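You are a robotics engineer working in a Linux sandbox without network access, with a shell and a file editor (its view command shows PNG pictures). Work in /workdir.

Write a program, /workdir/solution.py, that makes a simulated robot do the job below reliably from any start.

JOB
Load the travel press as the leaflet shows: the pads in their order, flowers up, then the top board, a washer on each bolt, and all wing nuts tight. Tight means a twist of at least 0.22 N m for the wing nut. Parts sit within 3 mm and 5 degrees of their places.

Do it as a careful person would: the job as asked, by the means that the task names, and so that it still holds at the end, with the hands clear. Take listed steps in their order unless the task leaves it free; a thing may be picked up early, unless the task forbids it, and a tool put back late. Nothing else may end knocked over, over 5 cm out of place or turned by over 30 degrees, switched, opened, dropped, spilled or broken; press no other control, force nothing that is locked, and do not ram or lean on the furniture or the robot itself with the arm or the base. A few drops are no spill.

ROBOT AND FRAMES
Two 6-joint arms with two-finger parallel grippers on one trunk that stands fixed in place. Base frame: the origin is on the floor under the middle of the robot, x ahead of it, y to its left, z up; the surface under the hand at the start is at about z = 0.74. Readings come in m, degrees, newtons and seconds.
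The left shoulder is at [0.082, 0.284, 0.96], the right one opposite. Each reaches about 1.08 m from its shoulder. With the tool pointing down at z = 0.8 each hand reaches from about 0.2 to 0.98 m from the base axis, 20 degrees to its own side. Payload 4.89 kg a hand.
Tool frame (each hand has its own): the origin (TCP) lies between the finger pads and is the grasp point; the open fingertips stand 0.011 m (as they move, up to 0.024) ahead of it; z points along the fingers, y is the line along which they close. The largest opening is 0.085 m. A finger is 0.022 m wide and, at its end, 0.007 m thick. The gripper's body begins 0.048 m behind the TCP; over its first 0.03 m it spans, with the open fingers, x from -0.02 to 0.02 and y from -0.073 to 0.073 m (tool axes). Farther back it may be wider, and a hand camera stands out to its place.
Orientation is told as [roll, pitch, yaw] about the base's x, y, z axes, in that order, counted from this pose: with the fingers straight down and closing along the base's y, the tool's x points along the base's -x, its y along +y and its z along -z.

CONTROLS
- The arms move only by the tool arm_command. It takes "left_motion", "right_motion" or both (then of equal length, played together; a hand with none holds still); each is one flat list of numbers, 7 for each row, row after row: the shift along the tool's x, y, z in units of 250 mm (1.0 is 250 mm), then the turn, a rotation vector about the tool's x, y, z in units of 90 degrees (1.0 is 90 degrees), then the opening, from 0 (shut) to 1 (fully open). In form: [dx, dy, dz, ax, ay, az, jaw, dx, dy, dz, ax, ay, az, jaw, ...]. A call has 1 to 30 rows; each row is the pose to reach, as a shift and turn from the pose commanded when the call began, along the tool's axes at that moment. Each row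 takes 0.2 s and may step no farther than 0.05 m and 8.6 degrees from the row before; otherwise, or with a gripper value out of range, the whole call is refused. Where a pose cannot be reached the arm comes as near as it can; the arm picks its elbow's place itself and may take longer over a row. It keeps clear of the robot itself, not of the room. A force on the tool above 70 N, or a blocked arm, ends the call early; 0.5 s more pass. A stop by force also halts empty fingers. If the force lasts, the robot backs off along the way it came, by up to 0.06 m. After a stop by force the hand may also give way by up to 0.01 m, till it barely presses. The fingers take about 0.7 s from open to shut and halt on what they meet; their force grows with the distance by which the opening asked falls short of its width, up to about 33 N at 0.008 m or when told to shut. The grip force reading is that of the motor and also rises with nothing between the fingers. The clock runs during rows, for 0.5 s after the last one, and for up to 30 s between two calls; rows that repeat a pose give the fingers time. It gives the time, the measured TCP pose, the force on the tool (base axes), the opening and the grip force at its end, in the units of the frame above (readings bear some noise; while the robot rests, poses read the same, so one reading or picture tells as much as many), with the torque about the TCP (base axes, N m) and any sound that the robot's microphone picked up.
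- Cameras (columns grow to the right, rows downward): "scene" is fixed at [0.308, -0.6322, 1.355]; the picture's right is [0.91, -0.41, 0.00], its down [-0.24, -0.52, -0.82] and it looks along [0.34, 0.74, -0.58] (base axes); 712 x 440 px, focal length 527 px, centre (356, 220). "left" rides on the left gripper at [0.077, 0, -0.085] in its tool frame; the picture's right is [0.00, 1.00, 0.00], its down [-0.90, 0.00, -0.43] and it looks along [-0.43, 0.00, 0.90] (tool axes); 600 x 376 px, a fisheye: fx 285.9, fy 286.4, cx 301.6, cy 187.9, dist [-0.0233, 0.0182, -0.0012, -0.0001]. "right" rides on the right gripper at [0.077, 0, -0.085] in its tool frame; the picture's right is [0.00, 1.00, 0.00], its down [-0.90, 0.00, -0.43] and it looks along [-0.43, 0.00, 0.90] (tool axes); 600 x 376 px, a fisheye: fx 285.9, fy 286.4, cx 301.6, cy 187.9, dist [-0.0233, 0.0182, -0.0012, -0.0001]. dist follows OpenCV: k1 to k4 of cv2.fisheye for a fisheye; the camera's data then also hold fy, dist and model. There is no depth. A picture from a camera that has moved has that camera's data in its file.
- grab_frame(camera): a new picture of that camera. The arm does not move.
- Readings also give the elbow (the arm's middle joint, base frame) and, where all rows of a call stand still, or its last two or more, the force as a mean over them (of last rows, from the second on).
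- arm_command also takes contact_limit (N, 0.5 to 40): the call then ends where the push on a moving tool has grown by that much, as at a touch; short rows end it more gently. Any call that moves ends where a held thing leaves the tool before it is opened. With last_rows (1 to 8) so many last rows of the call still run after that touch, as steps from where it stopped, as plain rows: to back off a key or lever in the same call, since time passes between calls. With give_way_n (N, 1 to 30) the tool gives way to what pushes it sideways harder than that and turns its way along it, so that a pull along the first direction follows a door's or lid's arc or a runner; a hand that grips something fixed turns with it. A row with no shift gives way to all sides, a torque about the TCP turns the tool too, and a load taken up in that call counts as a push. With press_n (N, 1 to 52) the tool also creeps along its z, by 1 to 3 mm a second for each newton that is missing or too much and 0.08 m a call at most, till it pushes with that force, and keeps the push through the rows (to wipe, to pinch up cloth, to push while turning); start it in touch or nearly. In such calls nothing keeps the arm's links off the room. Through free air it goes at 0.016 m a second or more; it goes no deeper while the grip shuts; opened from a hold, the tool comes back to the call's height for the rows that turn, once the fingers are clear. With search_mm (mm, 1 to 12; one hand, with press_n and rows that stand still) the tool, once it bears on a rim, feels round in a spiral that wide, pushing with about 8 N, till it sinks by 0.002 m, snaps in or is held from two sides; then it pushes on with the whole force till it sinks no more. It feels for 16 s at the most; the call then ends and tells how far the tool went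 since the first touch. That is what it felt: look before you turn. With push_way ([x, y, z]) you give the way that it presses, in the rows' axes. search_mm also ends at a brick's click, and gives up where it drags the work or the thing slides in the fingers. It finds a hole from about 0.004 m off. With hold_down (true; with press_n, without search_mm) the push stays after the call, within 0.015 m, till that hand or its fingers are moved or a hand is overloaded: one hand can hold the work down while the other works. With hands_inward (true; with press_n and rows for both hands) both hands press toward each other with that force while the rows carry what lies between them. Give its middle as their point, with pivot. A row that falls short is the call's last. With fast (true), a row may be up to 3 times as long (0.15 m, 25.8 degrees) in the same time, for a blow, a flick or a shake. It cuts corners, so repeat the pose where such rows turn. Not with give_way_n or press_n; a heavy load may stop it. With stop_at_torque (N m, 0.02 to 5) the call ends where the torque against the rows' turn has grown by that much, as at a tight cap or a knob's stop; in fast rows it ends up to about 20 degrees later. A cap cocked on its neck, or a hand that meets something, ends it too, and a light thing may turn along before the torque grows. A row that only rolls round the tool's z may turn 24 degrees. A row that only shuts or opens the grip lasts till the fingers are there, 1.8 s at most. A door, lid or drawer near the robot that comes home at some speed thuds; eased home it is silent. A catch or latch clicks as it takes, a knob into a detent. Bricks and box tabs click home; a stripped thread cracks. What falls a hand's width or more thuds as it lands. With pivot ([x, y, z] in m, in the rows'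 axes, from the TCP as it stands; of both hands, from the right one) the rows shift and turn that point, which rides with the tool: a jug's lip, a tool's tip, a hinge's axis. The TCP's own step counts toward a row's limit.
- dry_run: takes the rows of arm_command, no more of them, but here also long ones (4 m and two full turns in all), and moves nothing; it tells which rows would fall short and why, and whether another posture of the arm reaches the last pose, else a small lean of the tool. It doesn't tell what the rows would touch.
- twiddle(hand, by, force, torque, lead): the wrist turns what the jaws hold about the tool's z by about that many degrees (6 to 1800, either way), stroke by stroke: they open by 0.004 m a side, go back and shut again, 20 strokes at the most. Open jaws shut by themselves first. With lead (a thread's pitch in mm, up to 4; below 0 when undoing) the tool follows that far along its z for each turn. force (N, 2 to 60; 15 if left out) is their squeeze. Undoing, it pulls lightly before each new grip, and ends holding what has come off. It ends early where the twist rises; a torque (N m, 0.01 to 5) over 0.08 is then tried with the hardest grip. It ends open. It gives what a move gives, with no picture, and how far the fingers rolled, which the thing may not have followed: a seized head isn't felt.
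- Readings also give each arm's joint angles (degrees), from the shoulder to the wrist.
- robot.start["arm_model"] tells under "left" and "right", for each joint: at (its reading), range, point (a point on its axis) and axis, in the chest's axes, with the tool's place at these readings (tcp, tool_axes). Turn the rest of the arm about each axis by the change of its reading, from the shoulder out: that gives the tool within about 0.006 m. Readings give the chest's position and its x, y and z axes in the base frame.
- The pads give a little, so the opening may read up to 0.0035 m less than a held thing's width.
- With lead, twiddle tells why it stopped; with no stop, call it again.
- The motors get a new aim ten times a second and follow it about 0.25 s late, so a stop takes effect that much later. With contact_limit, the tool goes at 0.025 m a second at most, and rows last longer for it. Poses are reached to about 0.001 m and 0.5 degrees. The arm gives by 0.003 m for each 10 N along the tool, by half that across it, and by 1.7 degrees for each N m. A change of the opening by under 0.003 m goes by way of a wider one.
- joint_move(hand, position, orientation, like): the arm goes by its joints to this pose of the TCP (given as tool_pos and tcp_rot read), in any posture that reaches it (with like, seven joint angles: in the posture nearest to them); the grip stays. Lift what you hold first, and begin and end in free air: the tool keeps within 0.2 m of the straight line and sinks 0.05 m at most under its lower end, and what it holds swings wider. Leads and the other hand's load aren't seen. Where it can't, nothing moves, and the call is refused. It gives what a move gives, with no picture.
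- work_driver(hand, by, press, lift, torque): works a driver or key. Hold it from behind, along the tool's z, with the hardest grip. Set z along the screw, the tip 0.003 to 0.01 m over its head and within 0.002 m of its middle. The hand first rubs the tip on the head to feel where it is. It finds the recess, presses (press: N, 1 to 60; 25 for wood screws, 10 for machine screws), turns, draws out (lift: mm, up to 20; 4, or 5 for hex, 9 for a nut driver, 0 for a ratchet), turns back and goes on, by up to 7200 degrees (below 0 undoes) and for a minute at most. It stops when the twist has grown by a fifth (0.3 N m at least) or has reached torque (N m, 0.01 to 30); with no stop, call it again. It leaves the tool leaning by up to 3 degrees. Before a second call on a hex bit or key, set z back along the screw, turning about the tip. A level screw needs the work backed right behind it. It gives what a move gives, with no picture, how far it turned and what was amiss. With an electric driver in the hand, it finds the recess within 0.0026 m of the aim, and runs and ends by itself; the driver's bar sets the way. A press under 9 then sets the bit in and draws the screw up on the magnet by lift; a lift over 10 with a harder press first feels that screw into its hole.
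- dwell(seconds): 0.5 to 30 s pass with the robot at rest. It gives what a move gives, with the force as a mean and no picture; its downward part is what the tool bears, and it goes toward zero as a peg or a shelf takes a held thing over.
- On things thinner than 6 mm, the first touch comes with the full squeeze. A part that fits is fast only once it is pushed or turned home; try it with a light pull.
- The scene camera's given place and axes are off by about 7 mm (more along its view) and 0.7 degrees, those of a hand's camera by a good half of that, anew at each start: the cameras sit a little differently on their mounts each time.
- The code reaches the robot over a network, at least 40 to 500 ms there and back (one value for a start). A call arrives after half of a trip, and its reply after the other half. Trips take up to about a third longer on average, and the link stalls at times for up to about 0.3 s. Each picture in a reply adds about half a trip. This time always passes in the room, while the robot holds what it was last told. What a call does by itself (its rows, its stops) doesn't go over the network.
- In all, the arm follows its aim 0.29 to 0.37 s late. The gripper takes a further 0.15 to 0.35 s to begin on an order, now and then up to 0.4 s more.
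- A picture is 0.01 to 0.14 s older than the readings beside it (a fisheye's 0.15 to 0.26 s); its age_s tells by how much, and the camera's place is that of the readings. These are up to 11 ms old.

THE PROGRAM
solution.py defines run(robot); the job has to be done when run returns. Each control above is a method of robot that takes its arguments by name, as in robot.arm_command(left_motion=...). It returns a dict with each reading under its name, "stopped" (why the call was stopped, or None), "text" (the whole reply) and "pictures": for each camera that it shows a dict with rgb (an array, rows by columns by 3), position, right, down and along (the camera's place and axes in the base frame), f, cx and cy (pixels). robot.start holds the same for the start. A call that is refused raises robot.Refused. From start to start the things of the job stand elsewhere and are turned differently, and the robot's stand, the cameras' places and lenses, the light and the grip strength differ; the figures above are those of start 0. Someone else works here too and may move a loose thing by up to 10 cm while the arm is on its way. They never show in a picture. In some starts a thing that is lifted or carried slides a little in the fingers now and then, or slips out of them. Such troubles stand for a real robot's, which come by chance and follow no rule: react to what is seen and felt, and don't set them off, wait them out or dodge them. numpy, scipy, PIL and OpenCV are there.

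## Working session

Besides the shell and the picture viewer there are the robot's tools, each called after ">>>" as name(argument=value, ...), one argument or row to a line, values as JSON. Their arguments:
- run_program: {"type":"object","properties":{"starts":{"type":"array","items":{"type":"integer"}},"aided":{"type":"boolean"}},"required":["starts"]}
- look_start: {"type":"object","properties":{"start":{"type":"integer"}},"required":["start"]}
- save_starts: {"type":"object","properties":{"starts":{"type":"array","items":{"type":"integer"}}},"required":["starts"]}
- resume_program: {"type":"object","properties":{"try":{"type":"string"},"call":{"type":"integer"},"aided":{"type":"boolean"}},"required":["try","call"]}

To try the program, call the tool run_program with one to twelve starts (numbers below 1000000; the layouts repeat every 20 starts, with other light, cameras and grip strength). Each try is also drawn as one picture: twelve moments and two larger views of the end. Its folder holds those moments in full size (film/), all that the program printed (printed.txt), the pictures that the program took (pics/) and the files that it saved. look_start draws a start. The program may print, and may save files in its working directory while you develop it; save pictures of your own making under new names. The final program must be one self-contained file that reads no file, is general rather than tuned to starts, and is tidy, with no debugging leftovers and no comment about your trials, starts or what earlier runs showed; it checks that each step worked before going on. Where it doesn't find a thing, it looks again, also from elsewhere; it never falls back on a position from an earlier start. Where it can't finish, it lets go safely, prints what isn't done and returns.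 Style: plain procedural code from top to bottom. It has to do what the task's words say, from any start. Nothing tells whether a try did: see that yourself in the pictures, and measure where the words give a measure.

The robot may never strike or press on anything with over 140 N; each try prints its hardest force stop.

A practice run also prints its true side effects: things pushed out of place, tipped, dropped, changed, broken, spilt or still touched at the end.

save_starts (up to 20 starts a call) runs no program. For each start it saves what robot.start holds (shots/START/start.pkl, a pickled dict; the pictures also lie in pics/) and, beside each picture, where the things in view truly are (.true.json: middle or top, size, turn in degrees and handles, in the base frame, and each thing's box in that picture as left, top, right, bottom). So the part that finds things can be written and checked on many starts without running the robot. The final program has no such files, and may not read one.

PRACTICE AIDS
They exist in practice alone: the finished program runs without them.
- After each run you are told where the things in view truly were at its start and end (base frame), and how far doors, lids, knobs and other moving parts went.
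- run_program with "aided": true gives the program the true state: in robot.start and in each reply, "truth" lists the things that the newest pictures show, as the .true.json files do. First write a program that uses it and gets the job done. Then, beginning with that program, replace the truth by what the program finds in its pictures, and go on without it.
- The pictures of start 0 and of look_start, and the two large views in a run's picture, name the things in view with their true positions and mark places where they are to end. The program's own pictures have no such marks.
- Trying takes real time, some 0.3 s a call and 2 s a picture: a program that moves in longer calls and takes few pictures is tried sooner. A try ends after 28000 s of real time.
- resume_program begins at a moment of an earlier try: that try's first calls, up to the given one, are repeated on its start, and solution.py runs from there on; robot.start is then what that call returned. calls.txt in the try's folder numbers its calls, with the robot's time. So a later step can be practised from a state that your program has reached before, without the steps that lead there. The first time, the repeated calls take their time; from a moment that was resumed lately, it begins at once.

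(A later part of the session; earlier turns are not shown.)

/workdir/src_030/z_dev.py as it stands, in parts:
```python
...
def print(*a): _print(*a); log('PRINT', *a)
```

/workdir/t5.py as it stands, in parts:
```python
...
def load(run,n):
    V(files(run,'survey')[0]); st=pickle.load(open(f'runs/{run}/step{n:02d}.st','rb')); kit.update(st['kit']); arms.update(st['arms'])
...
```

```bash
cd /workdir && grep -n "start_nut" runs/032_start110/log.txt | grep -v travel | sed -n 8,75p | cut -c1-260
```

```text
19:418 696.9 start_nut/feel_bolt/sink r [706.2,117.0,832.8] [0.2,-0.1,170.6] [0.7,0.1,0.7] T -0.04 o 38.4 42.6 >> TOUCH | wing[706,117,815]-99,2
22:421 700.2 start_nut/feel_bolt/hop r [705.9,123.1,834.7] [0.2,-0.1,170.6] [0.0,-0.3,0.1] T -0.04 o 38.4 42.3  | wing[706,123,817]-99,2
24:422 701.5 start_nut/hop r [706.3,123.3,837.0] [0.2,0.0,170.6] [-0.7,-0.3,0.2] T 0.03 o 38.4 42.8  | wing[706,123,819]-99,2
25:423 703.7 start_nut/sink r [706.7,123.3,831.1] [-0.4,0.0,171.0] [-0.2,-1.5,0.7] T 0.02 o 38.4 43.0 >> TOUCH | green[652,71,766]-90,0 pink[653,70,774]-90,0 white[652,68,781]-90,0 top[653,70,799]-91,0 washe[598,17,794]-91,0 washe[598,125,794]-91,0 washe[706,1
27:424 705.2 start_nut/hop r [707.8,123.7,835.4] [-0.3,0.0,170.9] [-0.2,0.0,-0.3] T 0.0 o 38.4 42.7  | green[653,71,766]-90,0 pink[653,71,774]-90,0 washe[599,125,794]-91,0 wing[708,124,818]-99,0
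28:425 707.1 start_nut/sink r [707.8,123.6,831.3] [-0.3,0.0,171.0] [0.0,-0.2,0.3] T 0.03 o 38.4 42.2 >> TOUCH | yello[653,72,770]-91,0 pink[653,71,774]-91,0 blue[653,68,778]-91,0 white[653,69,781]-91,0 top[654,70,799]-91,0 washe[599,17,794]-92,0 washe[707,123,
30:426 708.6 start_nut/hop r [706.2,124.6,835.2] [-0.3,0.0,170.9] [1.0,-0.6,-0.3] T -0.02 o 38.4 42.4  | green[653,72,766]-90,0 washe[707,124,794]-91,0 washe[706,16,794]-90,0 wing[706,125,817]-99,0
31:427 710.3 start_nut/sink r [706.0,124.5,832.7] [-0.3,0.0,170.9] [-1.0,0.6,0.6] T -0.01 o 38.4 42.4 >> TOUCH | green[653,73,766]-89,0 yello[653,73,770]-90,0 pink[653,72,774]-89,0 blue[653,70,778]-90,0 white[652,70,781]-90,0 top[653,71,799]-90,0 washe[599,17,
32:428 711.7 start_nut/sink r [706.0,124.6,832.7] [-0.3,0.0,170.9] [0.5,0.8,1.2] T 0.01 o 38.4 42.9 >> TOUCH 
33:429 712.8 start_nut r [705.8,124.5,832.8] [-0.4,0.1,170.9] [2.2,1.2,-0.8] T -0.04 o 38.4 42.4  | blue[652,70,778]-90,0 washe[706,125,794]-90,0 wing[706,125,815]-99,6
34:430 714.3 start_nut/sink r [705.6,124.6,832.8] [-0.4,0.1,170.9] [2.2,0.1,1.2] T -0.01 o 38.4 42.6 >> TOUCH | blue[652,70,778]-89,0
35:431 715.6 start_nut r [706.0,124.3,832.7] [-0.4,-0.1,171.0] [-1.3,1.7,0.3] T -0.02 o 38.4 42.4  | green[653,72,766]-89,0 pink[653,72,774]-90,0 washe[707,125,794]-91,0 wing[707,124,815]-99,6
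36:432 717.0 start_nut/sink r [706.3,124.1,832.7] [-0.3,0.0,170.9] [-1.4,1.3,0.3] T 0.0 o 38.4 43.1 >> TOUCH | washe[599,125,794]-90,0 base[653,71,777]-91,0
37:433 718.5 start_nut r [704.3,124.2,833.9] [-0.3,0.0,170.9] [0.3,0.0,-0.3] T 0.04 o 38.4 42.8  | blue[652,69,778]-90,0 washe[706,125,794]-91,0 washe[706,17,794]-89,0 wing[705,124,816]-99,6
38:434 719.8 start_nut/sink r [705.3,124.3,831.4] [-0.3,0.0,171.0] [0.8,0.9,-3.1] T 0.01 o 38.4 43.0 >> TOUCH | green[651,72,766]-89,0 yello[651,71,770]-90,0 pink[651,72,774]-89,0 blue[651,69,778]-89,0 white[651,70,782]-89,0 top[651,70,800]-89,0 washe[597,16,7
40:435 721.5 start_nut/hop r [708.8,124.4,836.4] [-0.3,0.0,170.9] [-0.1,-0.2,0.5] T -0.04 o 38.4 42.5  | white[651,70,781]-89,0 top[651,70,799]-89,0 washe[706,124,794]-88,0 washe[705,16,794]-87,0 wing[709,124,818]-99,0
41:436 723.7 start_nut/sink r [709.0,124.3,832.9] [-0.3,0.0,170.9] [-0.2,-0.1,1.1] T -0.04 o 38.4 43.2 >> TOUCH | wing[710,124,815]-99,0
42:437 725.1 start_nut/sink r [709.1,123.9,832.9] [-0.3,0.0,170.9] [-0.4,-0.2,1.1] T 0.02 o 38.4 42.0 >> TOUCH 
43:438 726.2 start_nut r [707.9,124.0,832.9] [-0.3,0.0,170.9] [0.0,0.1,-0.2] T -0.01 o 38.4 42.5  | wing[709,124,815]-99,0
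44:439 727.6 start_nut/sink r [708.0,124.0,832.9] [-0.3,0.0,170.9] [0.3,-0.4,0.8] T 0.02 o 38.4 42.6 >> TOUCH 
45:440 728.9 start_nut r [709.8,124.3,833.0] [-0.3,0.0,170.9] [0.5,0.3,0.4] T 0.0 o 38.4 43.1  | wing[711,124,815]-99,0
46:441 730.4 start_nut/sink r [709.9,124.3,833.0] [-0.3,0.0,170.9] [0.9,0.1,1.1] T -0.01 o 38.4 42.6 >> TOUCH 
47:442 731.9 start_nut r [707.9,124.2,834.0] [-0.3,0.0,170.9] [0.6,0.9,-0.5] T -0.02 o 38.4 42.2  | wing[709,124,816]-99,0
48:443 733.4 start_nut/sink r [706.4,124.0,833.2] [-0.3,0.0,170.9] [-0.4,1.0,0.5] T 0.04 o 38.4 43.2 >> TOUCH | yello[652,72,770]-91,0 white[652,70,781]-91,0 top[653,71,799]-91,0 washe[598,18,794]-92,0 washe[598,125,794]-97,0 washe[707,124,794]-88,0 washe[705,
49:444 735.0 start_nut r [710.3,123.5,833.0] [-0.2,-0.1,170.9] [-2.3,-0.9,0.5] T 0.02 o 38.4 43.1  | green[654,73,766]-92,0 yello[654,72,770]-93,0 pink[654,73,774]-92,0 blue[654,70,778]-92,0 white[654,71,781]-92,0 top[655,71,799]-92,0 washe[598,20,794]-94,0 wa
50:445 736.5 start_nut/sink r [710.3,123.4,833.0] [-0.3,0.0,170.9] [-1.1,-0.8,0.2] T -0.03 o 38.4 42.8 >> TOUCH | washe[601,127,794]-99,0
51:446 738.4 start_nut r [705.9,124.7,833.2] [-0.4,0.2,171.0] [2.8,1.0,0.0] T 0.02 o 38.4 42.7  | green[652,73,766]-91,0 yello[651,73,770]-91,0 pink[652,73,774]-90,0 white[652,71,781]-91,0 top[652,72,799]-91,0 washe[597,19,794]-93,0 washe[598,126,794]-97,0 was
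52:447 739.8 start_nut/sink r [705.9,124.9,833.0] [-0.3,0.0,170.9] [-0.5,-0.3,0.1] T -0.02 o 38.4 42.6 >> TOUCH | white[651,71,781]-91,0
53:448 741.9 start_nut r [710.6,123.4,833.7] [-0.2,-0.1,171.0] [-2.9,-1.2,0.2] T -0.02 o 38.4 43.0  | green[654,73,766]-93,0 yello[654,73,770]-94,0 blue[654,71,778]-93,0 white[654,71,781]-93,0 top[654,72,799]-93,0 washe[597,21,794]-95,0 washe[601,128,794]-96,0
54:449 743.2 start_nut/sink r [710.5,123.3,833.6] [-0.3,0.0,170.9] [0.5,0.3,0.5] T -0.02 o 38.4 42.6 >> TOUCH 
56:450 744.6 start_nut/hop r [706.9,123.8,835.8] [-0.3,0.0,170.9] [-1.0,0.4,-1.2] T 0.0 o 38.4 43.2  | wing[707,124,817]-99,4
57:451 746.0 start_nut/sink r [707.8,124.0,834.7] [-0.3,0.0,170.9] [0.4,-0.4,0.7] T 0.03 o 38.4 43.1 >> TOUCH | wing[708,124,815]-99,4
58:452 747.5 start_nut/sink r [707.6,124.0,834.7] [-0.3,0.0,170.9] [-1.0,0.5,0.8] T 0.02 o 38.4 42.6 >> TOUCH 
59:453 748.5 start_nut r [705.4,123.8,834.7] [-0.3,0.0,170.9] [0.4,-0.1,-0.2] T 0.02 o 38.4 42.2  | wing[706,124,816]-99,4
60:454 749.9 start_nut/sink r [705.5,123.9,834.7] [-0.3,0.1,170.9] [-0.1,-0.2,1.1] T 0.0 o 38.4 43.0 >> TOUCH | wing[706,124,815]-99,4
61:455 751.2 start_nut r [707.6,124.2,834.8] [-0.3,0.0,170.9] [-0.1,-0.3,-0.5] T -0.03 o 38.4 42.3  
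62:456 752.7 start_nut/sink r [707.8,124.3,834.8] [-0.3,0.0,170.9] [1.2,-0.2,0.7] T 0.0 o 38.4 42.4 >> TOUCH 
63:457 754.2 start_nut r [705.8,124.0,834.5] [-0.3,0.0,170.9] [-0.6,0.3,0.1] T 0.02 o 38.4 42.8  
64:458 755.7 start_nut/sink r [705.8,124.0,834.5] [-0.3,0.0,170.9] [0.9,-0.9,0.6] T 0.0 o 38.4 43.0 >> TOUCH 
65:459 757.4 start_nut r [709.4,124.1,834.7] [-0.3,-0.1,171.0] [0.1,0.6,-0.4] T 0.0 o 38.4 42.5  | green[654,74,766]-92,0 yello[654,74,770]-93,0 pink[654,74,774]-92,0 blue[654,72,778]-92,0 white[653,72,781]-92,0 top[653,73,799]-91,0 washe[598,21,794]-94,0 wash
66:460 758.9 start_nut/sink r [709.8,123.3,833.0] [-0.3,0.0,170.9] [0.0,0.7,0.2] T 0.01 o 38.4 42.6 >> TOUCH | top[654,72,799]-92,0 washe[603,129,794]-95,0 washe[710,124,794]-87,0 washe[705,16,794]-89,0 wing[710,123,813]-99,0 base[654,72,777]-93,0
67:461 760.8 start_nut r [704.7,124.8,833.0] [-0.3,0.1,171.0] [1.7,1.1,-2.0] T 0.01 o 38.4 43.0  | green[650,73,766]-91,0 yello[650,73,770]-92,0 pink[650,73,774]-91,0 blue[650,71,778]-91,0 white[650,71,782]-91,0 top[650,72,799]-90,0 washe[595,19,794]-93,0 wash
68:462 762.2 start_nut/sink r [704.8,124.8,832.9] [-0.3,0.0,170.9] [-0.1,-0.3,0.5] T -0.01 o 38.4 42.6 >> TOUCH | white[650,71,781]-91,0 washe[705,125,794]-86,0 wing[705,125,813]-99,0
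69:463 764.3 start_nut r [708.8,123.8,833.0] [-0.3,-0.1,170.8] [-3.2,-0.6,0.5] T -0.03 o 38.4 42.8  | green[653,74,766]-93,0 yello[653,74,770]-94,0 pink[653,74,774]-93,0 blue[653,72,778]-93,0 white[652,72,781]-93,0 top[652,73,799]-92,0 washe[596,22,794]-95,0 w
70:464 765.8 start_nut/sink r [708.8,123.8,833.0] [-0.3,0.0,170.8] [0.2,0.7,0.0] T 0.01 o 38.4 42.5 >> TOUCH | washe[602,130,794]-95,0 base[653,73,777]-93,0
72:465 767.1 start_nut/hop r [710.3,121.6,835.1] [-0.3,0.0,170.9] [-0.3,-0.2,0.2] T -0.01 o 38.4 42.6  | green[654,74,766]-93,0 yello[653,73,770]-95,0 pink[654,74,774]-93,0 blue[653,71,778]-93,0 white[653,72,781]-93,0 top[653,72,799]-93,0 washe[596,22,794]-96,
73:466 769.1 start_nut/sink r [710.0,122.7,832.8] [0.0,0.1,170.9] [-0.5,-1.3,0.7] T 0.02 o 38.4 42.3 >> TOUCH | blue[653,71,778]-94,0 washe[603,129,794]-96,0 wing[710,123,814]-99,0 base[653,72,777]-94,0
74:467 770.5 start_nut/sink r [710.1,122.6,832.8] [0.0,0.1,170.9] [0.1,0.5,1.0] T 0.02 o 38.4 43.2 >> TOUCH | wing[711,122,814]-99,0
75:468 771.6 start_nut r [709.7,122.7,832.8] [-0.1,0.2,170.9] [3.2,0.9,-0.4] T -0.04 o 38.4 42.7  
76:469 773.1 start_nut/sink r [709.8,122.8,832.8] [0.0,0.1,170.9] [0.4,0.2,1.0] T -0.01 o 38.4 43.0 >> TOUCH 
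77:470 774.4 start_nut r [710.4,122.5,832.8] [-0.1,0.0,170.9] [-1.6,1.9,-1.0] T -0.01 o 38.4 42.8  | washe[703,15,794]-90,0 wing[711,122,813]-99,0
78:471 775.9 start_nut/sink r [710.8,122.2,833.0] [0.0,0.1,170.9] [-0.2,0.8,0.9] T -0.02 o 38.4 41.9 >> TOUCH | green[654,74,766]-94,0 yello[654,73,770]-95,0 pink[654,73,774]-93,0 blue[654,71,778]-94,0 white[653,72,781]-94,0 washe[710,122,794]-88,0
79:472 777.4 start_nut r [709.4,123.1,833.1] [0.0,0.2,170.9] [2.7,1.1,-0.1] T 0.0 o 38.4 42.6  | washe[602,129,794]-96,0
80:473 779.0 start_nut/sink r [709.4,123.2,832.9] [0.0,0.1,170.9] [1.2,0.2,0.4] T -0.01 o 38.4 42.8 >> TOUCH | yello[653,73,770]-94,0
81:474 780.6 start_nut r [711.3,122.5,832.8] [0.0,-0.1,170.9] [-2.9,0.2,-0.2] T 0.02 o 38.4 43.1  | pink[654,74,774]-94,0 washe[596,23,794]-96,0 washe[711,122,794]-89,0 wing[712,122,814]-99,0 base[654,73,777]-94,0
82:475 782.0 start_nut/sink r [711.3,122.5,832.8] [0.0,0.1,170.9] [-1.4,1.0,0.2] T -0.03 o 38.4 42.3 >> TOUCH 
83:476 783.9 start_nut r [709.6,123.3,833.2] [0.0,0.3,170.9] [2.1,-0.4,-1.0] T 0.01 o 38.4 42.8  | yello[653,74,770]-95,0 top[653,73,799]-93,0
84:477 785.5 start_nut/sink r [709.3,123.4,833.0] [-0.1,0.2,170.9] [2.5,1.1,-0.7] T 0.02 o 38.4 43.2 >> TOUCH 
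85:478 787.6 start_nut r [712.0,122.3,832.8] [0.0,-0.1,170.9] [-2.9,2.5,0.1] T 0.0 o 38.4 42.8  | yello[654,74,770]-95,0 blue[654,72,778]-94,0 white[654,72,781]-94,0 top[654,73,799]-94,0 washe[596,24,794]-96,0 washe[604,130,794]-97,0 washe[703,15,794]-91,0 bas
86:479 789.1 start_nut/sink r [712.0,122.3,832.8] [0.0,0.0,170.9] [0.5,-0.1,0.2] T -0.01 o 38.4 42.6 >> TOUCH | yello[654,74,770]-96,0 washe[596,24,794]-97,0
88:480 790.6 start_nut/hop r [711.2,124.2,835.6] [0.0,0.1,170.9] [0.1,0.3,-0.1] T 0.0 o 38.4 42.5  | green[655,74,766]-94,0 pink[655,74,774]-94,0 blue[654,72,778]-95,0 washe[605,131,794]-97,0 washe[712,122,794]-89,0 wing[712,124,816]-99,0
89:481 792.1 start_nut/sink r [711.0,124.2,834.4] [0.0,0.1,170.9] [0.5,0.0,0.2] T -0.02 o 38.4 42.5 >> TOUCH 
90:482 793.5 start_nut/sink r [710.8,124.2,834.4] [0.0,0.1,170.9] [-1.2,-0.5,2.0] T 0.0 o 38.4 42.4 >> TOUCH 
91:483 794.6 start_nut r [709.7,125.3,834.4] [0.0,0.1,170.9] [0.5,-1.2,-0.2] T -0.04 o 38.4 42.5  | wing[710,125,815]-99,0
92:484 796.1 start_nut/sink r [709.9,124.4,834.6] [0.0,0.1,170.9] [0.2,-0.1,0.7] T 0.02 o 38.4 42.5 >> TOUCH 
93:485 797.4 start_nut r [711.6,123.7,835.6] [0.0,0.1,170.9] [0.3,-0.5,-0.6] T 0.0 o 38.4 43.0  | green[654,76,766]-93,0 yello[654,76,770]-94,0 pink[654,76,774]-93,0 blue[654,74,778]-93,0 white[654,74,781]-93,0 top[655,74,799]-94,0 washe[596,25,794]-96,0 washe
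94:486 798.7 start_nut/sink r [711.4,123.8,834.4] [0.0,0.1,170.9] [-0.5,-0.4,0.6] T 0.02 o 38.4 42.8 >> TOUCH | wing[712,124,815]-99,4
95:487 800.2 start_nut r [709.8,124.5,834.2] [0.0,0.2,170.9] [2.0,0.5,0.1] T 0.01 o 38.4 42.8  | yello[654,76,770]-93,0 pink[654,76,774]-92,0 blue[654,74,778]-92,0 white[653,75,781]-92,0 top[654,74,799]-94,0 washe[596,25,794]-95,0 washe[604,132,794]-98,0 washe
```

```bash
cd /workdir && cat padyaw.py && python padyaw.py 030 | cut -c1-250; cat ends.py; python ends.py 030 | cut -c1-250
```

```text
import sys,glob,re,numpy as np,pickle
for d in sorted(sum((glob.glob(f'runs/{a}*') for a in sys.argv[1:]),[])):
    last={};out=[]
    for l in open(d+'/log.txt'):
        if l.startswith('STEP') and int(l.split()[1]) in (7,8,12,13,14,15,16,17) or l.startswith('turned') and len(out)<11:
            if 'base' in last: out.append((l.split()[1] if l[0]=='S' else 't')+':'+''.join('%2d'%((last[n]-last['base']+45)%90-45) for n in ('green','yello','pink','blue','white') if n in last))
        for n,p,y in re.findall(r'([a-z]+)(\[[-\d,]+\])(-?\d+),\d+',l): last[n]=int(y)
    print(d[14:].ljust(3),*out,sep='  ')
102  7: 1 1 0-1 0  8: 1 1 0 0 0  12: 1 1 0 0 0  13: 1 1 0-1-1  14:-1 0-1-2-3  15:-1 0 0-2-1  16:-1 0-1-2-2  t:-1 0-1-2-2  t:-1-1-1-1-2  t:-1 0-1-2-2  t: 0 0-1-2-2  17:-1 0-1-2-2
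103  7: 0 0 0 0 0  8: 0 1 0 0 0  12: 0 1 0 0 0  13:-1-1 1-1-1  14:-1 0 1 0 0  15:-1-1 0-1-1  16:-1-1 0-1-1  t: 0 0 1 1 0  t:-1 1 2 1 1  t:-1 0 1 1 0  t:-1-1 1 0 0  17:-1 0 1 0 0
106  7: 0 1 0 0 0  8: 0 1 0 0 0  12: 0 1 0 0 0  13: 0 1 1 1 1  14: 1 2 2 2 2  15: 1 1 1 1 1  16: 2 2 3 3 3  t: 1 2 2 2 2  t: 1 1 1 1 1  t: 1 1 2 2 2  t: 1 2 2 2 2  17: 1 1 1 1 1
107  7: 1 0 0 0 0  8: 1 0 0 0 0  12: 1 0 0 0 0  13: 0 0 0 0 0  14: 0 0 0-1 0  15: 0-1 0 0 0  16: 1-1 0-1 0  t: 0-1 0-1 0  t: 1 0 0 0 1  t: 0 0 0 0 1  t: 1 0 0 1 0  17: 1 0 0 0 1
108  7: 0 0 0 0 0  8: 0 0 0 0 0  12: 0 0 0 0 0  13: 0 0 0 0-1  14: 0 0 0 0 0  15: 0 0 0 0-1  16: 1 0 0 0-1  t: 1 0 1 1 0  t: 1 1 2 2 0  t:-1-1 1 1-1  t: 1 0 2 2 0  17: 1 0 2 2 0
110  7: 1 0 0 0 0  8: 1 0 0 0 0  12: 1 0 0 0 0  13: 1 0 0 0 0  14: 0-1-1-1-1  15:-1-1-1-2-1  16:-1-1 0-1-1  t: 0 0 0 0 0  t: 0 0 0 0 0  t: 0 0-1-1 0  t: 0 0 0 0 0  17:-1-1-1-1-1
111  7: 0 0 0-1-1  8: 0 0 0-1-1  12: 0 0 0-1-1  13: 1 1 0-1-1  14: 0 0-2-2-2  15: 0-1-2-2-2  16: 0 1-1-2-2  t: 1 3-1-1-2  t: 0 4-2-2-2  t: 1 1-3-3-3  t: 1 2-3-2-2  17: 1 2-3-2-3
112  7: 2 0 0 0 0  8: 2 0 0 0 0  12: 2 0 0 0 0  13: 2 0 0 0 1  14: 2 0 0 0 1  15: 4 2 3 3 4  16: 4 2 3 3 3  t: 3 0 1 2 2  t: 3 0 0 1 1  t: 3 0 1 2 2  t: 3 0 0 2 2  17: 4 1 2 3 2
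113  7: 0 0 0 0 0  8: 0 0 0 0 0  12: 0 0 0 0 0  13: 1 1 0 0 0  14: 1 1 1 1 1  15: 1 1 1 1 1  16: 1 1 1 1 1
114  7: 0 0 0 0 0  8: 0 0 0 0 0  12: 0 0 0 0 0  13: 0 1 0 0 0  14:-1 0 0 0 0  15:-1 1 0 0 0  16: 0 0 0 0 0  t: 0 1 1 0 0  t:-1 0 0 0-1  t:-1-1 0-1-1  t: 0 1 1 0 0  17: 0 0 1 0 0
115  7: 0 0 0 0 0  8: 0 0 0 0 0  12: 0 0 0-1 0  13: 0-1-1 0 0  14: 0-2-1 0-1  15: 0-2-2-2 0  16: 0-2-2-2-1  t:-1-3-2-2-1  t: 0-2-1-1 0  t: 0-1 1 1 2  t:-1-2-1-1 0  17:-1-2-1-1 0
118  7: 1 0 1 0 0  8: 1 0 1 0 1  12: 1 0 1 0 1  13: 0 0 0 0 0  14: 1 1 1 1 1  15: 0 0 0-1 0  16: 1 1 1 0 0  t: 1 1 1 0 1  t: 1 1 1 0 1  t: 1 0 0 0 0  t: 1 0 0 0 0  17: 0 0 0 0 0
import sys,glob,re,numpy as np
for f in sorted(sum((glob.glob(f'runs/{a}*/log.txt') for a in sys.argv[1:]),[])):
    last={};step=0;snap=None
    def show():
        b=last['base']; return ' '.join(f"{n[0]}{(last[n][0]-b[0])[:2].tolist()}{(last[n][1]-b[1]+45)%90-45}".replace(' ','') for n in ('green','yello','pink','blue','white','top') if n in last)
    for l in open(f):
        if l.startswith('STEP'):
            step=int(l.split()[1])
            if step==16 and 'base' in last: snap=show()
        for n,p,y in re.findall(r'([a-z]+)(\[[-\d,]+\])(-?\d+),\d+',l):
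            last[n]=(np.array(eval(p)),int(y))
    if step>=17: print(f.split('/')[1],snap,' => ',show(),last['base'])
030_start102 g[-2,1]-1 y[-1,1]0 p[-1,2]-1 b[0,0]-2 w[-1,0]-2 t[0,0]0  =>  g[-2,1]-1 y[-2,0]0 p[-2,1]-1 b[-1,-1]-2 w[0,2]-2 t[1,1]0 (array([554,  80, 777]), -102)
030_start103 g[-1,2]-1 y[0,2]-1 p[1,1]0 b[-1,0]-1 w[-2,2]-1 t[-1,0]-1  =>  g[-1,3]-1 y[0,2]0 p[1,1]1 b[-1,0]0 w[-1,1]0 t[-1,1]0 (array([599,  30, 777]), -91)
030_start106 g[2,1]2 y[1,1]2 p[1,0]3 b[1,0]3 w[1,1]3 t[0,0]1  =>  g[2,1]1 y[-1,0]1 p[-1,-1]1 b[-1,-1]1 w[-1,0]1 t[-1,0]-1 (array([550,  23, 777]), -97)
030_start107 g[0,2]1 y[0,-2]-1 p[0,-2]0 b[0,-2]-1 w[-1,0]0 t[0,0]-1  =>  g[1,2]1 y[0,-2]0 p[0,-2]0 b[1,-2]0 w[1,-1]1 t[1,1]0 (array([607,  20, 777]), -93)
030_start108 g[-1,1]1 y[-1,-3]0 p[-1,-3]0 b[0,2]0 w[0,2]-1 t[-1,-1]0  =>  g[1,1]1 y[1,-3]0 p[1,-3]2 b[0,-2]2 w[1,-2]0 t[0,-2]0 (array([612,  22, 777]), -95)
030_start110 g[1,2]-1 y[1,1]-1 p[1,0]0 b[1,-2]-1 w[1,-2]-1 t[1,-1]0  =>  g[0,2]-1 y[0,2]-1 p[0,1]-1 b[-1,-1]-1 w[0,-1]-1 t[0,0]-1 (array([653,  70, 777]), -95)
030_start111 g[0,2]0 y[1,2]1 p[1,0]-1 b[1,0]-2 w[0,2]-2 t[0,-1]0  =>  g[0,2]1 y[-7,-10]2 p[-2,0]-3 b[-1,-1]-2 w[0,0]-3 t[-1,-1]0 (array([656,  30, 777]), -93)
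030_start112 g[1,4]4 y[1,4]2 p[2,2]3 b[1,1]3 w[2,2]3 t[0,2]1  =>  g[1,1]4 y[1,1]1 p[1,-2]2 b[0,-3]3 w[0,-1]2 t[-1,-1]0 (array([511, 127, 777]), -94)
030_start114 g[0,2]0 y[0,1]0 p[0,-2]0 b[0,-2]0 w[1,0]0 t[1,-1]0  =>  g[0,2]0 y[-1,2]0 p[0,-2]1 b[-1,-2]0 w[1,-1]0 t[0,-1]0 (array([559, 126, 777]), -94)
030_start115 g[0,1]0 y[0,1]-2 p[0,1]-2 b[0,-1]-2 w[0,-1]-1 t[0,-1]0  =>  g[1,2]-1 y[1,2]-2 p[2,1]-1 b[1,-1]-1 w[1,0]0 t[-1,0]0 (array([516, 136, 777]), -95)
030_start118 g[0,2]1 y[0,2]1 p[0,2]1 b[0,-2]0 w[0,-2]0 t[0,0]0  =>  g[0,2]1 y[0,2]0 p[-1,2]0 b[-1,-2]0 w[-1,-2]0 t[-1,0]0 (array([506, -27, 777]), -92)
```

```bash
cd /workdir && cat > padoff.py <<'E'
import sys,glob,pickle,numpy as np
for d in sorted(sum((glob.glob(f'runs/{a}*') for a in sys.argv[1:]),[])):
    acc={}
    fs=sorted(glob.glob(d+'/s*.pkl'))
    for k,f in enumerate(fs):
        T=pickle.load(open(f,'rb')).get('truth') or []
        b=[t for t in T if 'press base' in t['name']]
        if not b: continue
        b=b[0]
        for t in T:
            if 'blotting' in t['name'] or 'press top' in t['name']:
                v=(np.array(t['centre'])-b['centre'])[:2]*1000
                if np.hypot(*v)<8: acc.setdefault(t['name'][0],[]).append((k,*v,(t['yaw']-b['yaw']+45)%90-45))
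    print(d[5:],*[f"{n}:{np.hypot(*np.mean(np.array(a)[-6:,1:3],0)):.1f}/{np.hypot(*np.mean(np.array(a)[:6,1:3],0)):.1f} {np.mean(np.array(a)[-6:,3]):+.1f}" for n,a in acc.items()],sep='  ')
E
python padoff.py 030; python - <<'E'
import json,glob
f=sorted(glob.glob('/workdir/shots/0/pics/*.true.json'))[0]
print(open(f).read()[:1500])
E
```

```text
030_start102  g:1.3/1.7 -1.0  y:1.4/0.9 -0.7  p:1.3/1.9 -1.0  b:1.7/1.2 -2.2  w:1.5/1.8 -2.0  t:1.0/0.2 +0.0
030_start103  g:1.7/2.0 -0.2  y:1.2/1.2 +0.0  p:2.0/0.7 +1.8  b:1.7/1.0 +1.0  w:0.9/1.7 +0.8  t:1.2/1.3 +0.0
030_start106  g:1.0/1.7 +0.8  y:1.7/1.3 +1.2  p:1.4/1.0 +1.8  b:1.7/1.0 +1.5  w:1.0/2.0 +1.5  t:1.1/0.8 -0.2
030_start107  g:1.8/1.7 +0.3  y:2.0/1.7 -0.7  p:2.1/1.7 +0.0  b:2.1/1.2 -0.7  w:1.0/0.8 +0.3  t:0.8/0.2 -0.7
030_start108  g:2.1/1.7 +0.8  y:1.9/1.1 +0.5  p:2.0/2.7 +1.8  b:1.4/1.8 +1.8  w:1.0/1.8 +0.0  t:1.4/0.8 +0.0
030_start110  g:2.0/1.5 -0.3  y:1.4/1.8 -0.3  p:1.0/0.8 -0.3  b:1.9/2.0 -0.3  w:1.7/1.0 -0.3  t:0.7/1.0 -0.3
030_start111  g:1.7/1.7 +1.0  y:1.5/1.3 +0.0  p:1.4/0.8 -3.0  b:1.5/1.8 -2.3  w:0.7/1.2 -2.3  t:1.3/0.2 +0.0
030_start112  g:1.2/2.0 +3.0  y:1.6/0.8 +0.0  p:1.6/0.5 +0.8  b:1.8/0.2 +1.8  w:0.8/1.3 +1.8  t:1.1/0.8 -0.2
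030_start113  g:1.0/1.4 +1.0  y:1.0/3.3 +1.0  p:0.0/2.5 +1.0  b:1.0/1.2 +1.0  w:1.0/2.5 +1.0  t:0.0/1.2 +1.0
030_start114  g:2.0/1.7 +0.0  y:1.3/1.0 +0.8  p:2.0/0.7 +1.0  b:2.0/0.2 +0.0  w:1.9/1.3 +0.0  t:1.9/1.2 +0.0
030_start115  g:1.7/2.5 +0.0  y:1.7/0.9 -1.3  p:1.6/1.0 -0.3  b:1.1/1.2 -0.8  w:0.4/1.4 +1.0  t:1.0/0.7 +0.0
030_start118  g:2.0/1.9 +0.7  y:2.0/1.2 +0.5  p:2.1/1.8 +0.5  b:2.1/1.7 +0.0  w:2.1/1.8 +0.5  t:1.1/0.2 -0.3
{"time_s": 0.0, "things": [{"name": "green blotting pad", "centre": [0.727, 0.3, 0.775], "size": [0.124, 0.124, 0.004], "yaw": -87.0, "tilt": 0, "foot_top_z": [0.773, 0.777], "box": [213, 190, 300, 263]}, {"name": "yellow blotting pad", "centre": [0.57, 0.455, 0.775], "size": [0.124, 0.124, 0.004], "yaw": -94.0, "tilt": 0, "foot_top_z": [0.773, 0.777], "box": [318, 75, 420, 173]}, {"name": "pink blotting pad", "centre": [0.727, 0.455, 0.775], "size": [0.124, 0.124, 0.004], "yaw": -88.0, "tilt": 0, "foot_top_z": [0.773, 0.777], "box": [318, 190, 401, 262]}, {"name": "blue blotting pad", "centre": [0.57, 0.3, 0.775], "size": [0.124, 0.124, 0.004], "yaw": -92.0, "tilt": 0, "foot_top_z": [0.773, 0.777], "box": [199, 77, 298, 173]}, {"name": "white blotting pad", "centre": [0.727, -0.215, 0.775], "size": [0.124, 0.124, 0.004], "yaw": -86.0, "tilt": 0, "foot_top_z": [0.773, 0.777], "box": [17, 191, 60, 245]}, {"name": "travel press top", "centre": [0.72, -0.055, 0.765], "size": [0.14, 0.14, 0.032], "yaw": -90.0, "tilt": 0, "foot_top_z": [0.749, 0.781], "box": [53, 179, 124, 248]}, {"name": "washer", "centre": [0.598, -0.02, 0.758], "size": [0.024, 0.024, 0.002], "yaw": -90.0, "tilt": 0, "foot_top_z": [0.757, 0.759], "box": [74, 147, 86, 161]}, {"name": "washer", "centre": [0.598, -0.086, 0.758], "size": [0.024, 0.024, 0.002], "yaw": -90.0, "tilt": 0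, "foot_top_z": [0.757, 0.759], "box": [53, 149, 63, 163]}, {"name": "washer", "centre": [0.598, -0.152, 0.758], "size": [0.024, 0.024,
```

```bash
cd /workdir && grep -l "tilt .* roll" runs/*/printed.txt | while read f; do echo == $f; cut -c1-170 $f; done | head -60; for f in runs/0[12]*/log.txt; do if grep -q "stand_nut.*grasp" $f; then echo "== $f"; grep -E "stand_nut.*(grasp|release)|see_nut" $f | grep -B1 -E "stand_nut.*(grasp|release)" | sed 's/[a-z_]*\/take_nut\/stand_nut//' | cut -c1-180; fi; done | head -120
```

```text
== runs/026_start49/printed.txt
A 0.63 tilt 116 roll 0 shut 0.0393 5.8 lifted 0.0393 (array([ 0.425, -0.005,  0.774]), -39.0, 117)
B 0.61 tilt 116 roll 2 shut 0.0393 7.3 lifted 0.0393 (array([ 0.424, -0.006,  0.773]), -39.0, 117)
C 0.62 tilt 115 roll 4 shut 0.039 10.3 lifted 0.039 (array([ 0.423, -0.007,  0.771]), -40.0, 117)
D 0.6 tilt 115 roll 2 shut 0.0393 5.7 lifted 0.0393 (array([ 0.423, -0.008,  0.775]), -39.0, 114)
E 0.6 tilt 94 roll 13 shut 0.0378 3.3 lifted 0.0378 (array([ 0.423, -0.005,  0.774]), -37.0, 90)
F 0.58 tilt 94 roll 13 shut 0.0386 3.5 lifted 0.0386 (array([ 0.424, -0.006,  0.775]), -38.0, 90)
G 0.61 tilt 117 roll 2 shut 0.0392 13.0 lifted 0.0392 (array([ 0.422, -0.011,  0.77 ]), -43.0, 117)
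== runs/031_start112/printed.txt
B 0.57 tilt 90 roll 16 shut 0.0383 5.3 13.3 lifted 0.0383 (array([ 0.534, -0.325,  0.767]), -3.0, 90)
B 0.41 tilt 115 roll 6 shut 0.0394 6.3 21.3 lifted 0.0394 (array([ 0.536, -0.331,  0.764]), -7.0, 117)
C 0.43 tilt 116 roll 4 shut 0.039 3.8 12.2 lifted 0.039 (array([ 0.536, -0.332,  0.765]), -7.0, 117)
E 0.42 tilt 116 roll 5 shut 0.0394 6.0 21.3 lifted 0.0394 (array([ 0.536, -0.334,  0.765]), -8.0, 115)
G 0.44 tilt 116 roll 4 shut 0.0395 4.1 21.1 lifted 0.0339 (array([ 0.539, -0.356,  0.746]), -2.0, 118)
S 0.42 tilt 115 roll -1 shut 0.0385 6.1 42.2 lifted 0.0385 (array([ 0.538, -0.356,  0.765]), -2.0, 116)
A 0.42 tilt 115 roll -1 shut 0.0388 5.8 43.2 lifted 0.0388 (array([ 0.539, -0.356,  0.766]), -2.0, 117)
A 0.43 tilt 116 roll -1 shut 0.039 5.5 43.4 lifted 0.039 (array([ 0.539, -0.358,  0.764]), -2.0, 117)
B 0.43 tilt 116 roll 1 shut 0.0394 6.4 21.4 lifted 0.0394 (array([ 0.538, -0.36 ,  0.765]), -2.0, 117)
== runs/031_start113/printed.txt
B 0.56 tilt 91 roll -15 shut 0.0345 2.2 1.4 lifted 0.0345 (array([ 0.741, -0.215,  0.747]), -70.0, 90)
C 0.53 tilt 93 roll -15 shut 0.0364 1.5 0.2 lifted 0.0364 (array([ 0.741, -0.215,  0.747]), -69.0, 90)
E 0.53 tilt 93 roll -15 shut 0.0385 2.3 14.8 lifted 0.0385 (array([ 0.741, -0.213,  0.766]), -71.0, 91)
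G 0.53 tilt 93 roll -15 shut 0.0382 2.5 14.9 lifted 0.0382 (array([ 0.742, -0.214,  0.766]), -71.0, 90)
S 0.52 tilt 117 roll -1 shut 0.0392 2.3 37.5 lifted 0.0392 (array([ 0.736, -0.213,  0.766]), -66.0, 116)
A 0.52 tilt 117 roll -1 shut 0.0391 2.3 38.3 lifted 0.0391 (array([ 0.736, -0.214,  0.765]), -67.0, 115)
A 0.52 tilt 117 roll -1 shut 0.039 2.3 38.5 lifted 0.039 (array([ 0.735, -0.214,  0.765]), -67.0, 116)
B 0.5 tilt 117 roll 0 shut 0.0385 2.7 18.3 lifted 0.0385 (array([ 0.735, -0.214,  0.766]), -67.0, 116)
== runs/015_start12/log.txt
   = see_nut [0.5448, [[0.5342, -0.3249, 0.7475], [94.1, 71.1, 2.2]]]  3.4s
586 1010.3 start_nut/stand_nut/pick_up/grasp r [535.5,-335.4,770.5] [0.1,-14.9,87.7] [1.2,-1.3,12.2] T 0.04 o 25.2 26.9  | wing[531,-326,751]-7,93
--
   = see_nut [0.3937, [[0.5938, -0.3076, 0.7486], [70.0, 75.7, 89.4]]]  4.1s
662 1114.2 start_nut/stand_nut/pick_up/grasp r [593.4,-307.3,773.7] [-0.1,0.0,109.8] [-0.1,0.1,2.7] T 0.0 o 13.5 27.2  | wing[598,-305,749]-43,80
666 1125.3 start_nut/stand_nut/release r [543.1,-19.9,782.7] [-0.1,0.0,109.8] [-1.0,0.4,0.3] T 0.0 o 54.7 0.0  | wing[550,-13,755]-50,118
--
   = see_nut [0.389, [[0.5521, -0.0108, 0.7551], [-132.1, 83.4, -86.4]]]  4.2s
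726 1206.1 start_nut/stand_nut/pick_up/grasp r [552.6,-11.2,771.9] [-0.2,0.1,45.9] [0.2,-0.5,-0.2] T 0.0 o 39.0 26.5  | wing[550,-13,756]-50,115
730 1214.4 start_nut/stand_nut/release r [543.7,-20.1,771.8] [-0.2,0.1,45.9] [-0.2,0.0,-0.6] T -0.01 o 55.1 0.0  | wing[542,-22,755]-50,118
   = see_nut [0.422, [[0.5439, -0.0202, 0.7553], [-119.7, 81.4, -74.2]]]  4.1s
750 1248.5 start_nut/stand_nut/pick_up/grasp r [550.2,-12.7,775.6] [0.1,-15.0,-134.3] [-0.9,0.0,1.4] T -0.01 o 11.3 26.9  | wing[545,-31,756]-80,90
754 1259.0 start_nut/stand_nut/release r [555.6,-31.2,782.6] [0.4,62.0,-44.7] [-0.4,-0.3,-0.2] T -0.01 o 55.1 0.1  | wing[548,-21,759]56,0
== runs/015_start18/log.txt
   = see_nut [0.5501, [[0.399, 0.0054, 0.7589], [0.1, 0.1, 45.6]]]  4.2s
395 700.0 start_nut/stand_nut/pick_up/grasp r [394.1,9.7,778.3] [-0.1,-24.9,-44.2] [0.5,0.4,0.0] T 0.04 o 15.5 27.8  
399 711.2 start_nut/stand_nut/release r [378.0,-225.1,778.4] [-0.1,-24.9,-44.2] [0.1,-0.6,0.6] T -0.03 o 55.0 0.1  
--
   = see_nut [0.5024, [[0.309, -0.3424, 0.7502], [-0.3, -1.4, 166.4]]]  4.0s
549 1035.3 start_nut/stand_nut/pick_up/grasp r [317.4,-344.4,768.9] [0.0,29.9,-13.6] [-0.3,-0.4,-0.5] T 0.0 o 38.9 27.7  | wing[309,-342,750]76,0
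553 1045.3 start_nut/stand_nut/release r [390.6,-229.9,777.1] [0.0,28.6,0.0] [-0.8,-0.5,-0.2] T 0.02 o 55.1 0.0  | wing[383,-230,759]90,0 wing[500,-463,752]-81,20
--
   = see_nut [0.3841, [[0.4974, -0.4626, 0.7519], [20.4, -8.1, 7.7]]]  4.1s
680 1280.0 start_nut/stand_nut/pick_up/grasp r [498.4,-467.9,766.7] [-0.1,-0.1,100.7] [-0.4,-0.1,0.7] T 0.01 o 15.7 27.2  | wing[498,-463,754]-78,18
684 1291.1 start_nut/stand_nut/release r [383.0,-234.8,774.5] [-0.1,-0.1,100.7] [-0.4,0.5,0.7] T -0.01 o 54.8 0.0  | wing[381,-227,759]-78,0
== runs/015_start9/log.txt
   = see_nut [0.5127, [[0.6389, -0.3191, 0.7477], [-89.3, 75.8, 141.6]]]  4.2s
459 853.4 start_nut/stand_nut/pick_up/grasp r [630.3,-329.1,766.7] [0.0,-24.9,50.6] [0.4,-0.3,0.0] T 0.02 o 11.1 25.6 >> stopped in row 1 (right hand): the held thing left the tool
460 854.4 start_nut/stand_nut/pick_up/grasp r [630.2,-328.4,766.6] [-0.1,-24.9,50.7] [0.8,-1.8,2.1] T 0.0 o 11.1 25.8  | wing[648,-320,751]-10,67
465 869.3 start_nut/stand_nut/release r [605.9,-32.6,780.6] [0.4,62.0,-44.6] [-0.2,0.9,1.5] T 0.01 o 55.3 0.1  | wing[592,-41,755]164,118
--
   = see_nut [0.4036, [[0.5908, -0.0438, 0.7568], [91.9, 79.7, -18.0]]]  3.4s
571 1072.7 start_nut/stand_nut/pick_up/grasp r [587.4,-52.8,774.3] [0.0,-14.8,70.1] [-0.9,-0.3,-0.2] T 0.02 o 38.9 26.1  | wing[592,-41,756]164,116
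575 1083.8 start_nut/stand_nut/release r [603.7,-30.5,778.5] [-0.1,61.9,-45.0] [-0.4,0.6,0.7] T -0.03 o 55.8 0.1  | wing[600,-26,759]36,0
== runs/017_start9/log.txt
   = see_nut [0.4774, [[0.639, -0.3188, 0.747], [-88.0, 76.1, 143.6]]]  7.7s
190 1185.7 /put_aside/pick_up/grasp r [638.6,-319.0,771.1] [0.0,-0.1,-38.6] [-0.8,0.6,1.5] T -0.01 o 12.2 26.1  | wing[633,-321,747]-52,96
194 1197.5 /put_aside/release r [572.9,-0.5,781.6] [0.1,-0.1,-38.5] [-0.1,0.0,0.1] T -0.04 o 28.6 0.0  | wing[567,-2,756]-50,90
   = see_nut [0.6266, [[0.5677, -0.0018, 0.7558], [-93.7, 75.3, 127.1]]]  4.2s
215 1232.0 /put_aside/pick_up/grasp r [563.9,-5.0,773.8] [-0.2,-15.1,41.1] [-1.2,1.6,5.1] T -0.01 o 38.0 26.0  
== runs/018_start22/log.txt
   = see_nut [0.5436, [[0.2904, -0.3801, 0.7492], [-1.1, -0.7, 159.5]]]  3.6s
751 1233.3 /put_aside/pick_up/grasp r [293.4,-381.2,768.3] [-0.3,25.3,-20.6] [0.8,-0.4,0.7] T -0.05 o 39.1 24.4  
755 1245.7 /put_aside/release r [593.8,-69.6,777.3] [-0.2,24.7,-0.2] [-0.1,0.0,0.4] T 0.0 o 55.6 0.0  
== runs/018_start28/log.txt
   = see_nut [0.5389, [[0.4544, -0.0529, 0.7584], [0.5, 0.1, 36.8]]]  6.8s
489 779.1 /put_aside/pick_up/grasp r [460.9,-48.3,777.0] [-0.1,40.1,36.8] [0.0,1.2,1.1] T -0.01 o 38.7 41.6  | wing[454,-53,759]127,1
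493 789.7 /put_aside/release r [650.7,-140.7,777.1] [-0.1,40.0,0.0] [-0.2,0.4,0.5] T -0.01 o 54.4 0.1  | wing[643,-141,759]90,0
== runs/018_start31/log.txt
   = see_nut [0.6102, [[0.5104, -0.0687, 0.7584], [1.0, 0.2, 89.1]]]  6.6s
428 709.6 /put_aside/pick_up/grasp r [505.8,-68.4,776.7] [0.1,0.1,179.0] [-0.3,-0.4,-0.5] T -0.02 o 15.6 34.4  
432 720.7 /put_aside/release r [690.0,-120.1,776.5] [0.1,0.1,179.0] [-0.6,-0.3,0.1] T 0.0 o 31.2 0.1  
--
   = see_nut [0.6406, [[0.4517, -0.3725, 0.7496], [3.4, 0.5, 9.9]]]  4.1s
633 1151.0 /put_aside/pick_up/grasp r [451.5,-373.0,766.9] [0.1,0.2,10.1] [0.3,-0.9,-0.6] T 0.03 o 38.9 34.6  
638 1167.3 /put_aside/release r [691.2,-118.2,775.8] [0.2,0.2,10.1] [-0.1,-0.1,0.2] T 0.01 o 55.7 0.2  
== runs/018_start32/log.txt
   = see_nut [0.5829, [[0.5339, -0.3253, 0.7471], [88.7, 74.6, -4.9]]]  7.4s
457 789.5 /put_aside/pick_up/grasp r [533.7,-329.2,764.6] [0.0,-14.8,86.4] [-1.5,0.4,6.0] T 0.01 o 38.6 23.8  | wing[534,-325,748]-4,90
461 801.5 /put_aside/release r [555.3,-32.2,772.1] [0.0,65.0,-45.0] [0.9,-0.3,0.1] T -0.02 o 54.8 0.0  | wing[545,-22,759]-118,0
== runs/018_start35/log.txt
   = see_nut [0.6007, [[0.6763, -0.0095, 0.7493], [-0.5, -0.5, 170.4]]]  7.4s
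675 1210.2 /put_aside/pick_up/grasp r [681.4,-11.0,767.5] [0.0,-0.1,-9.7] [0.6,0.1,0.1] T 0.03 o 38.8 42.4  | wing[676,-10,750]80,2
679 1220.5 /put_aside/release r [528.6,-19.9,776.1] [0.0,0.2,-9.7] [0.6,0.1,0.6] T -0.05 o 55.8 0.1  | wing[523,-19,759]80,0
== runs/018_start38/log.txt
   = see_nut [0.6146, [[0.3991, 0.0054, 0.7585], [0.3, 0.0, 45.6]]]  3.6s
432 653.2 /put_aside/pick_up/grasp r [397.7,8.0,778.5] [-0.1,-24.8,-44.2] [1.1,1.3,-0.3] T 0.0 o 15.4 28.0  | wing[400,6,759]136,0
436 663.8 /put_aside/release r [540.7,-168.3,779.0] [0.1,-25.2,-44.3] [0.2,-0.2,0.4] T 0.01 o 31.5 0.2  | wing[543,-171,759]142,0
--
   = see_nut [0.5579, [[0.4999, -0.4628, 0.7517], [20.9, -7.6, 6.4]]]  7.4s
508 811.0 /put_aside/pick_up/grasp r [500.9,-468.7,767.4] [0.1,-0.1,99.3] [-0.8,-0.4,0.0] T 0.0 o 15.5 27.6  | wing[500,-463,752]-81,18
512 822.2 /put_aside/release r [543.4,-175.1,776.4] [0.1,-0.1,99.3] [-0.5,-0.3,-0.7] T -0.03 o 31.5 0.1  | wing[542,-166,759]-80,0
--
   = see_nut [0.5607, [[0.3247, -0.1485, 0.7491], [0.8, 0.4, 81.8]]]  8.0s
584 971.6 /put_aside/pick_up/grasp r [324.5,-149.3,767.2] [0.0,0.0,171.9] [0.8,-0.4,0.7] T -0.01 o 15.5 28.3  
588 981.9 /put_aside/release r [542.4,-170.5,776.2] [0.0,0.0,171.9] [-1.2,0.2,-0.4] T 0.0 o 31.8 0.1  | wing[542,-171,759]-8,0
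--
   = see_nut [0.4606, [[0.309, -0.3426, 0.7491], [0.6, -0.9, 165.9]]]  4.1s
659 1126.9 /put_aside/pick_up/grasp r [312.4,-344.0,768.1] [0.1,25.0,-14.0] [0.1,-0.2,0.0] T -0.03 o 38.8 27.8  
663 1138.2 /put_aside/release r [545.7,-170.0,777.0] [0.2,24.3,0.0] [-0.1,0.0,0.6] T 0.02 o 54.7 0.0  | wing[542,-170,759]90,0
== runs/024_start49/log.txt
   = see_nut [0.5275, [[0.6393, -0.319, 0.7468], [-90.8, 75.0, 139.5]]]  7.9s
598 1075.0 /put_aside/pick_up/grasp r [638.4,-317.5,773.6] [0.3,0.5,-39.4] [-0.2,0.3,3.4] T -0.01 o 9.3 27.7  | wing[633,-320,748]-39,94
602 1086.2 /put_aside/release r [573.2,-98.5,783.4] [0.3,0.4,-39.4] [0.3,0.9,0.7] T -0.01 o 25.7 0.1  | wing[569,-102,756]-45,92
   = see_nut [0.5272, [[0.5701, -0.1021, 0.7555], [-96.5, 76.2, 127.6]]]  3.7s
622 1116.0 /put_aside/pick_up/grasp r [567.8,-104.8,774.1] [0.5,-15.1,44.3] [1.5,-2.6,3.1] T 0.02 o 38.2 28.0  | wing[570,-103,757]-45,90
626 1127.2 /put_aside/release r [585.3,-85.8,768.7] [0.5,64.8,45.4] [-0.2,-0.3,0.8] T -0.03 o 53.7 0.0  | wing[574,-96,759]-62,0
== runs/024_start53/log.txt
   = see_nut [0.6611, [[1.012, -0.2113, 0.7499], [0.8, 1.0, 135.2]]]  6.2s
553 953.9 /put_aside/pick_up/grasp r [1007.1,-205.9,767.8] [-0.1,39.8,135.0] [0.3,-0.6,0.9] T 0.03 o 38.6 28.8  | wing[1013,-211,750]45,0
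557 965.6 /put_aside/release r [803.5,7.7,777.0] [-0.2,38.8,135.0] [-0.1,1.0,-1.1] T -0.02 o 54.7 0.1  | wing[809,3,759]45,0
--
   = see_nut [0.558, [[0.7404, -0.2126, 0.7472], [-91.7, 75.0, 108.4]]]  6.8s
711 1263.4 /put_aside/pick_up/grasp r [732.6,-215.5,765.7] [0.2,-24.9,20.0] [-0.5,0.5,2.5] T 0.05 o 38.3 28.4  
== runs/024_start56/log.txt
   = see_nut [0.5633, [[0.6774, 0.1092, 0.7589], [0.8, -0.6, 105.0]]]  4.2s
524 951.2 /put_aside/pick_up/grasp r [677.3,109.9,775.4] [0.2,-0.2,15.0] [0.2,-0.1,-0.4] T 0.02 o 15.4 42.9  | wing[677,110,759]15,0
528 961.6 /put_aside/release r [574.0,30.7,775.4] [0.0,0.0,15.0] [0.1,-0.1,-0.6] T -0.01 o 31.0 0.0  
== runs/024_start57/log.txt
   = see_nut [0.5549, [[0.3585, -0.1838, 0.7491], [-0.4, 0.1, 11.3]]]  3.5s
570 1141.6 /put_aside/pick_up/grasp r [358.3,-183.1,766.9] [0.1,0.2,101.3] [-0.1,0.8,-0.7] T -0.01 o 15.7 26.3  
574 1154.1 /put_aside/release r [574.2,-20.0,776.0] [0.0,0.1,101.3] [0.0,0.2,-0.5] T 0.01 o 31.5 0.0  
== runs/026_start49/log.txt
   = see_nut [0.547, [[0.6393, -0.3189, 0.7467], [-92.8, 75.4, 137.4]]]  14.0s
54 101.3 p_nut/stand_nut/put_aside/pick_up/grasp r [639.4,-318.7,773.3] [0.0,0.1,-39.6] [0.6,1.2,2.8] T 0.02 o 9.5 27.6  | wing[634,-321,748]-39,97
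59 117.9 p_nut/stand_nut/put_aside/release r [432.9,0.1,782.2] [-0.1,0.1,-39.6] [-0.1,-0.5,-0.2] T 0.04 o 25.3 0.1  | wing[426,-5,755]-40,118
== runs/028_start44/log.txt
   = see_nut [0.5806, [[0.5939, -0.1677, 0.7548], [179.9, 64.9, 179.7]]]  6.9s
39 82.9 /put_aside/pick_up/grasp r [598.3,-167.5,771.5] [0.0,0.1,179.8] [-0.5,-0.6,4.7] T -0.01 o 39.3 34.2  | wing[593,-167,756]90,116
43 94.3 /put_aside/release r [487.1,-169.8,771.7] [0.0,0.1,179.8] [-0.2,-0.6,0.0] T 0.01 o 55.9 0.1  | wing[483,-170,755]90,118
   = see_nut [0.5812, [[0.483, -0.1696, 0.7547], [-180.0, 65.2, -179.8]]]  6.6s
62 136.6 /put_aside/pick_up/grasp r [483.6,-169.2,773.0] [0.0,0.0,90.3] [0.2,0.4,2.1] T -0.01 o 19.6 35.2  | wing[486,-170,756]92,111
66 146.8 /put_aside/release r [483.2,-169.8,773.3] [0.0,0.0,90.3] [-0.7,-0.4,0.0] T -0.01 o 35.5 0.1  | wing[486,-171,755]95,118
   = see_nut [0.5701, [[0.4868, -0.1707, 0.7548], [-179.0, 65.4, -173.7]]]  7.0s
85 187.4 /put_aside/pick_up/grasp r [486.6,-170.8,773.3] [-0.1,0.0,95.5] [-1.2,-0.8,1.5] T 0.06 o 19.7 34.8  | wing[489,-170,756]96,109
89 197.8 /put_aside/release r [482.6,-169.9,773.1] [-0.1,0.0,95.5] [0.1,-0.3,-0.6] T -0.02 o 35.1 0.0  | wing[486,-170,755]101,118
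   = see_nut [0.5995, [[0.4866, -0.1703, 0.755], [-179.7, 65.3, -169.2]]]  7.1s
108 238.5 /put_aside/pick_up/grasp r [486.3,-169.8,773.0] [-0.1,0.0,100.5] [-1.1,0.4,1.8] T -0.01 o 19.8 34.6  | wing[489,-170,756]101,115
112 249.2 /put_aside/release r [482.5,-169.7,773.2] [-0.1,0.0,100.5] [-0.2,0.0,-1.0] T 0.05 o 35.3 0.1  | wing[486,-170,755]105,118
```

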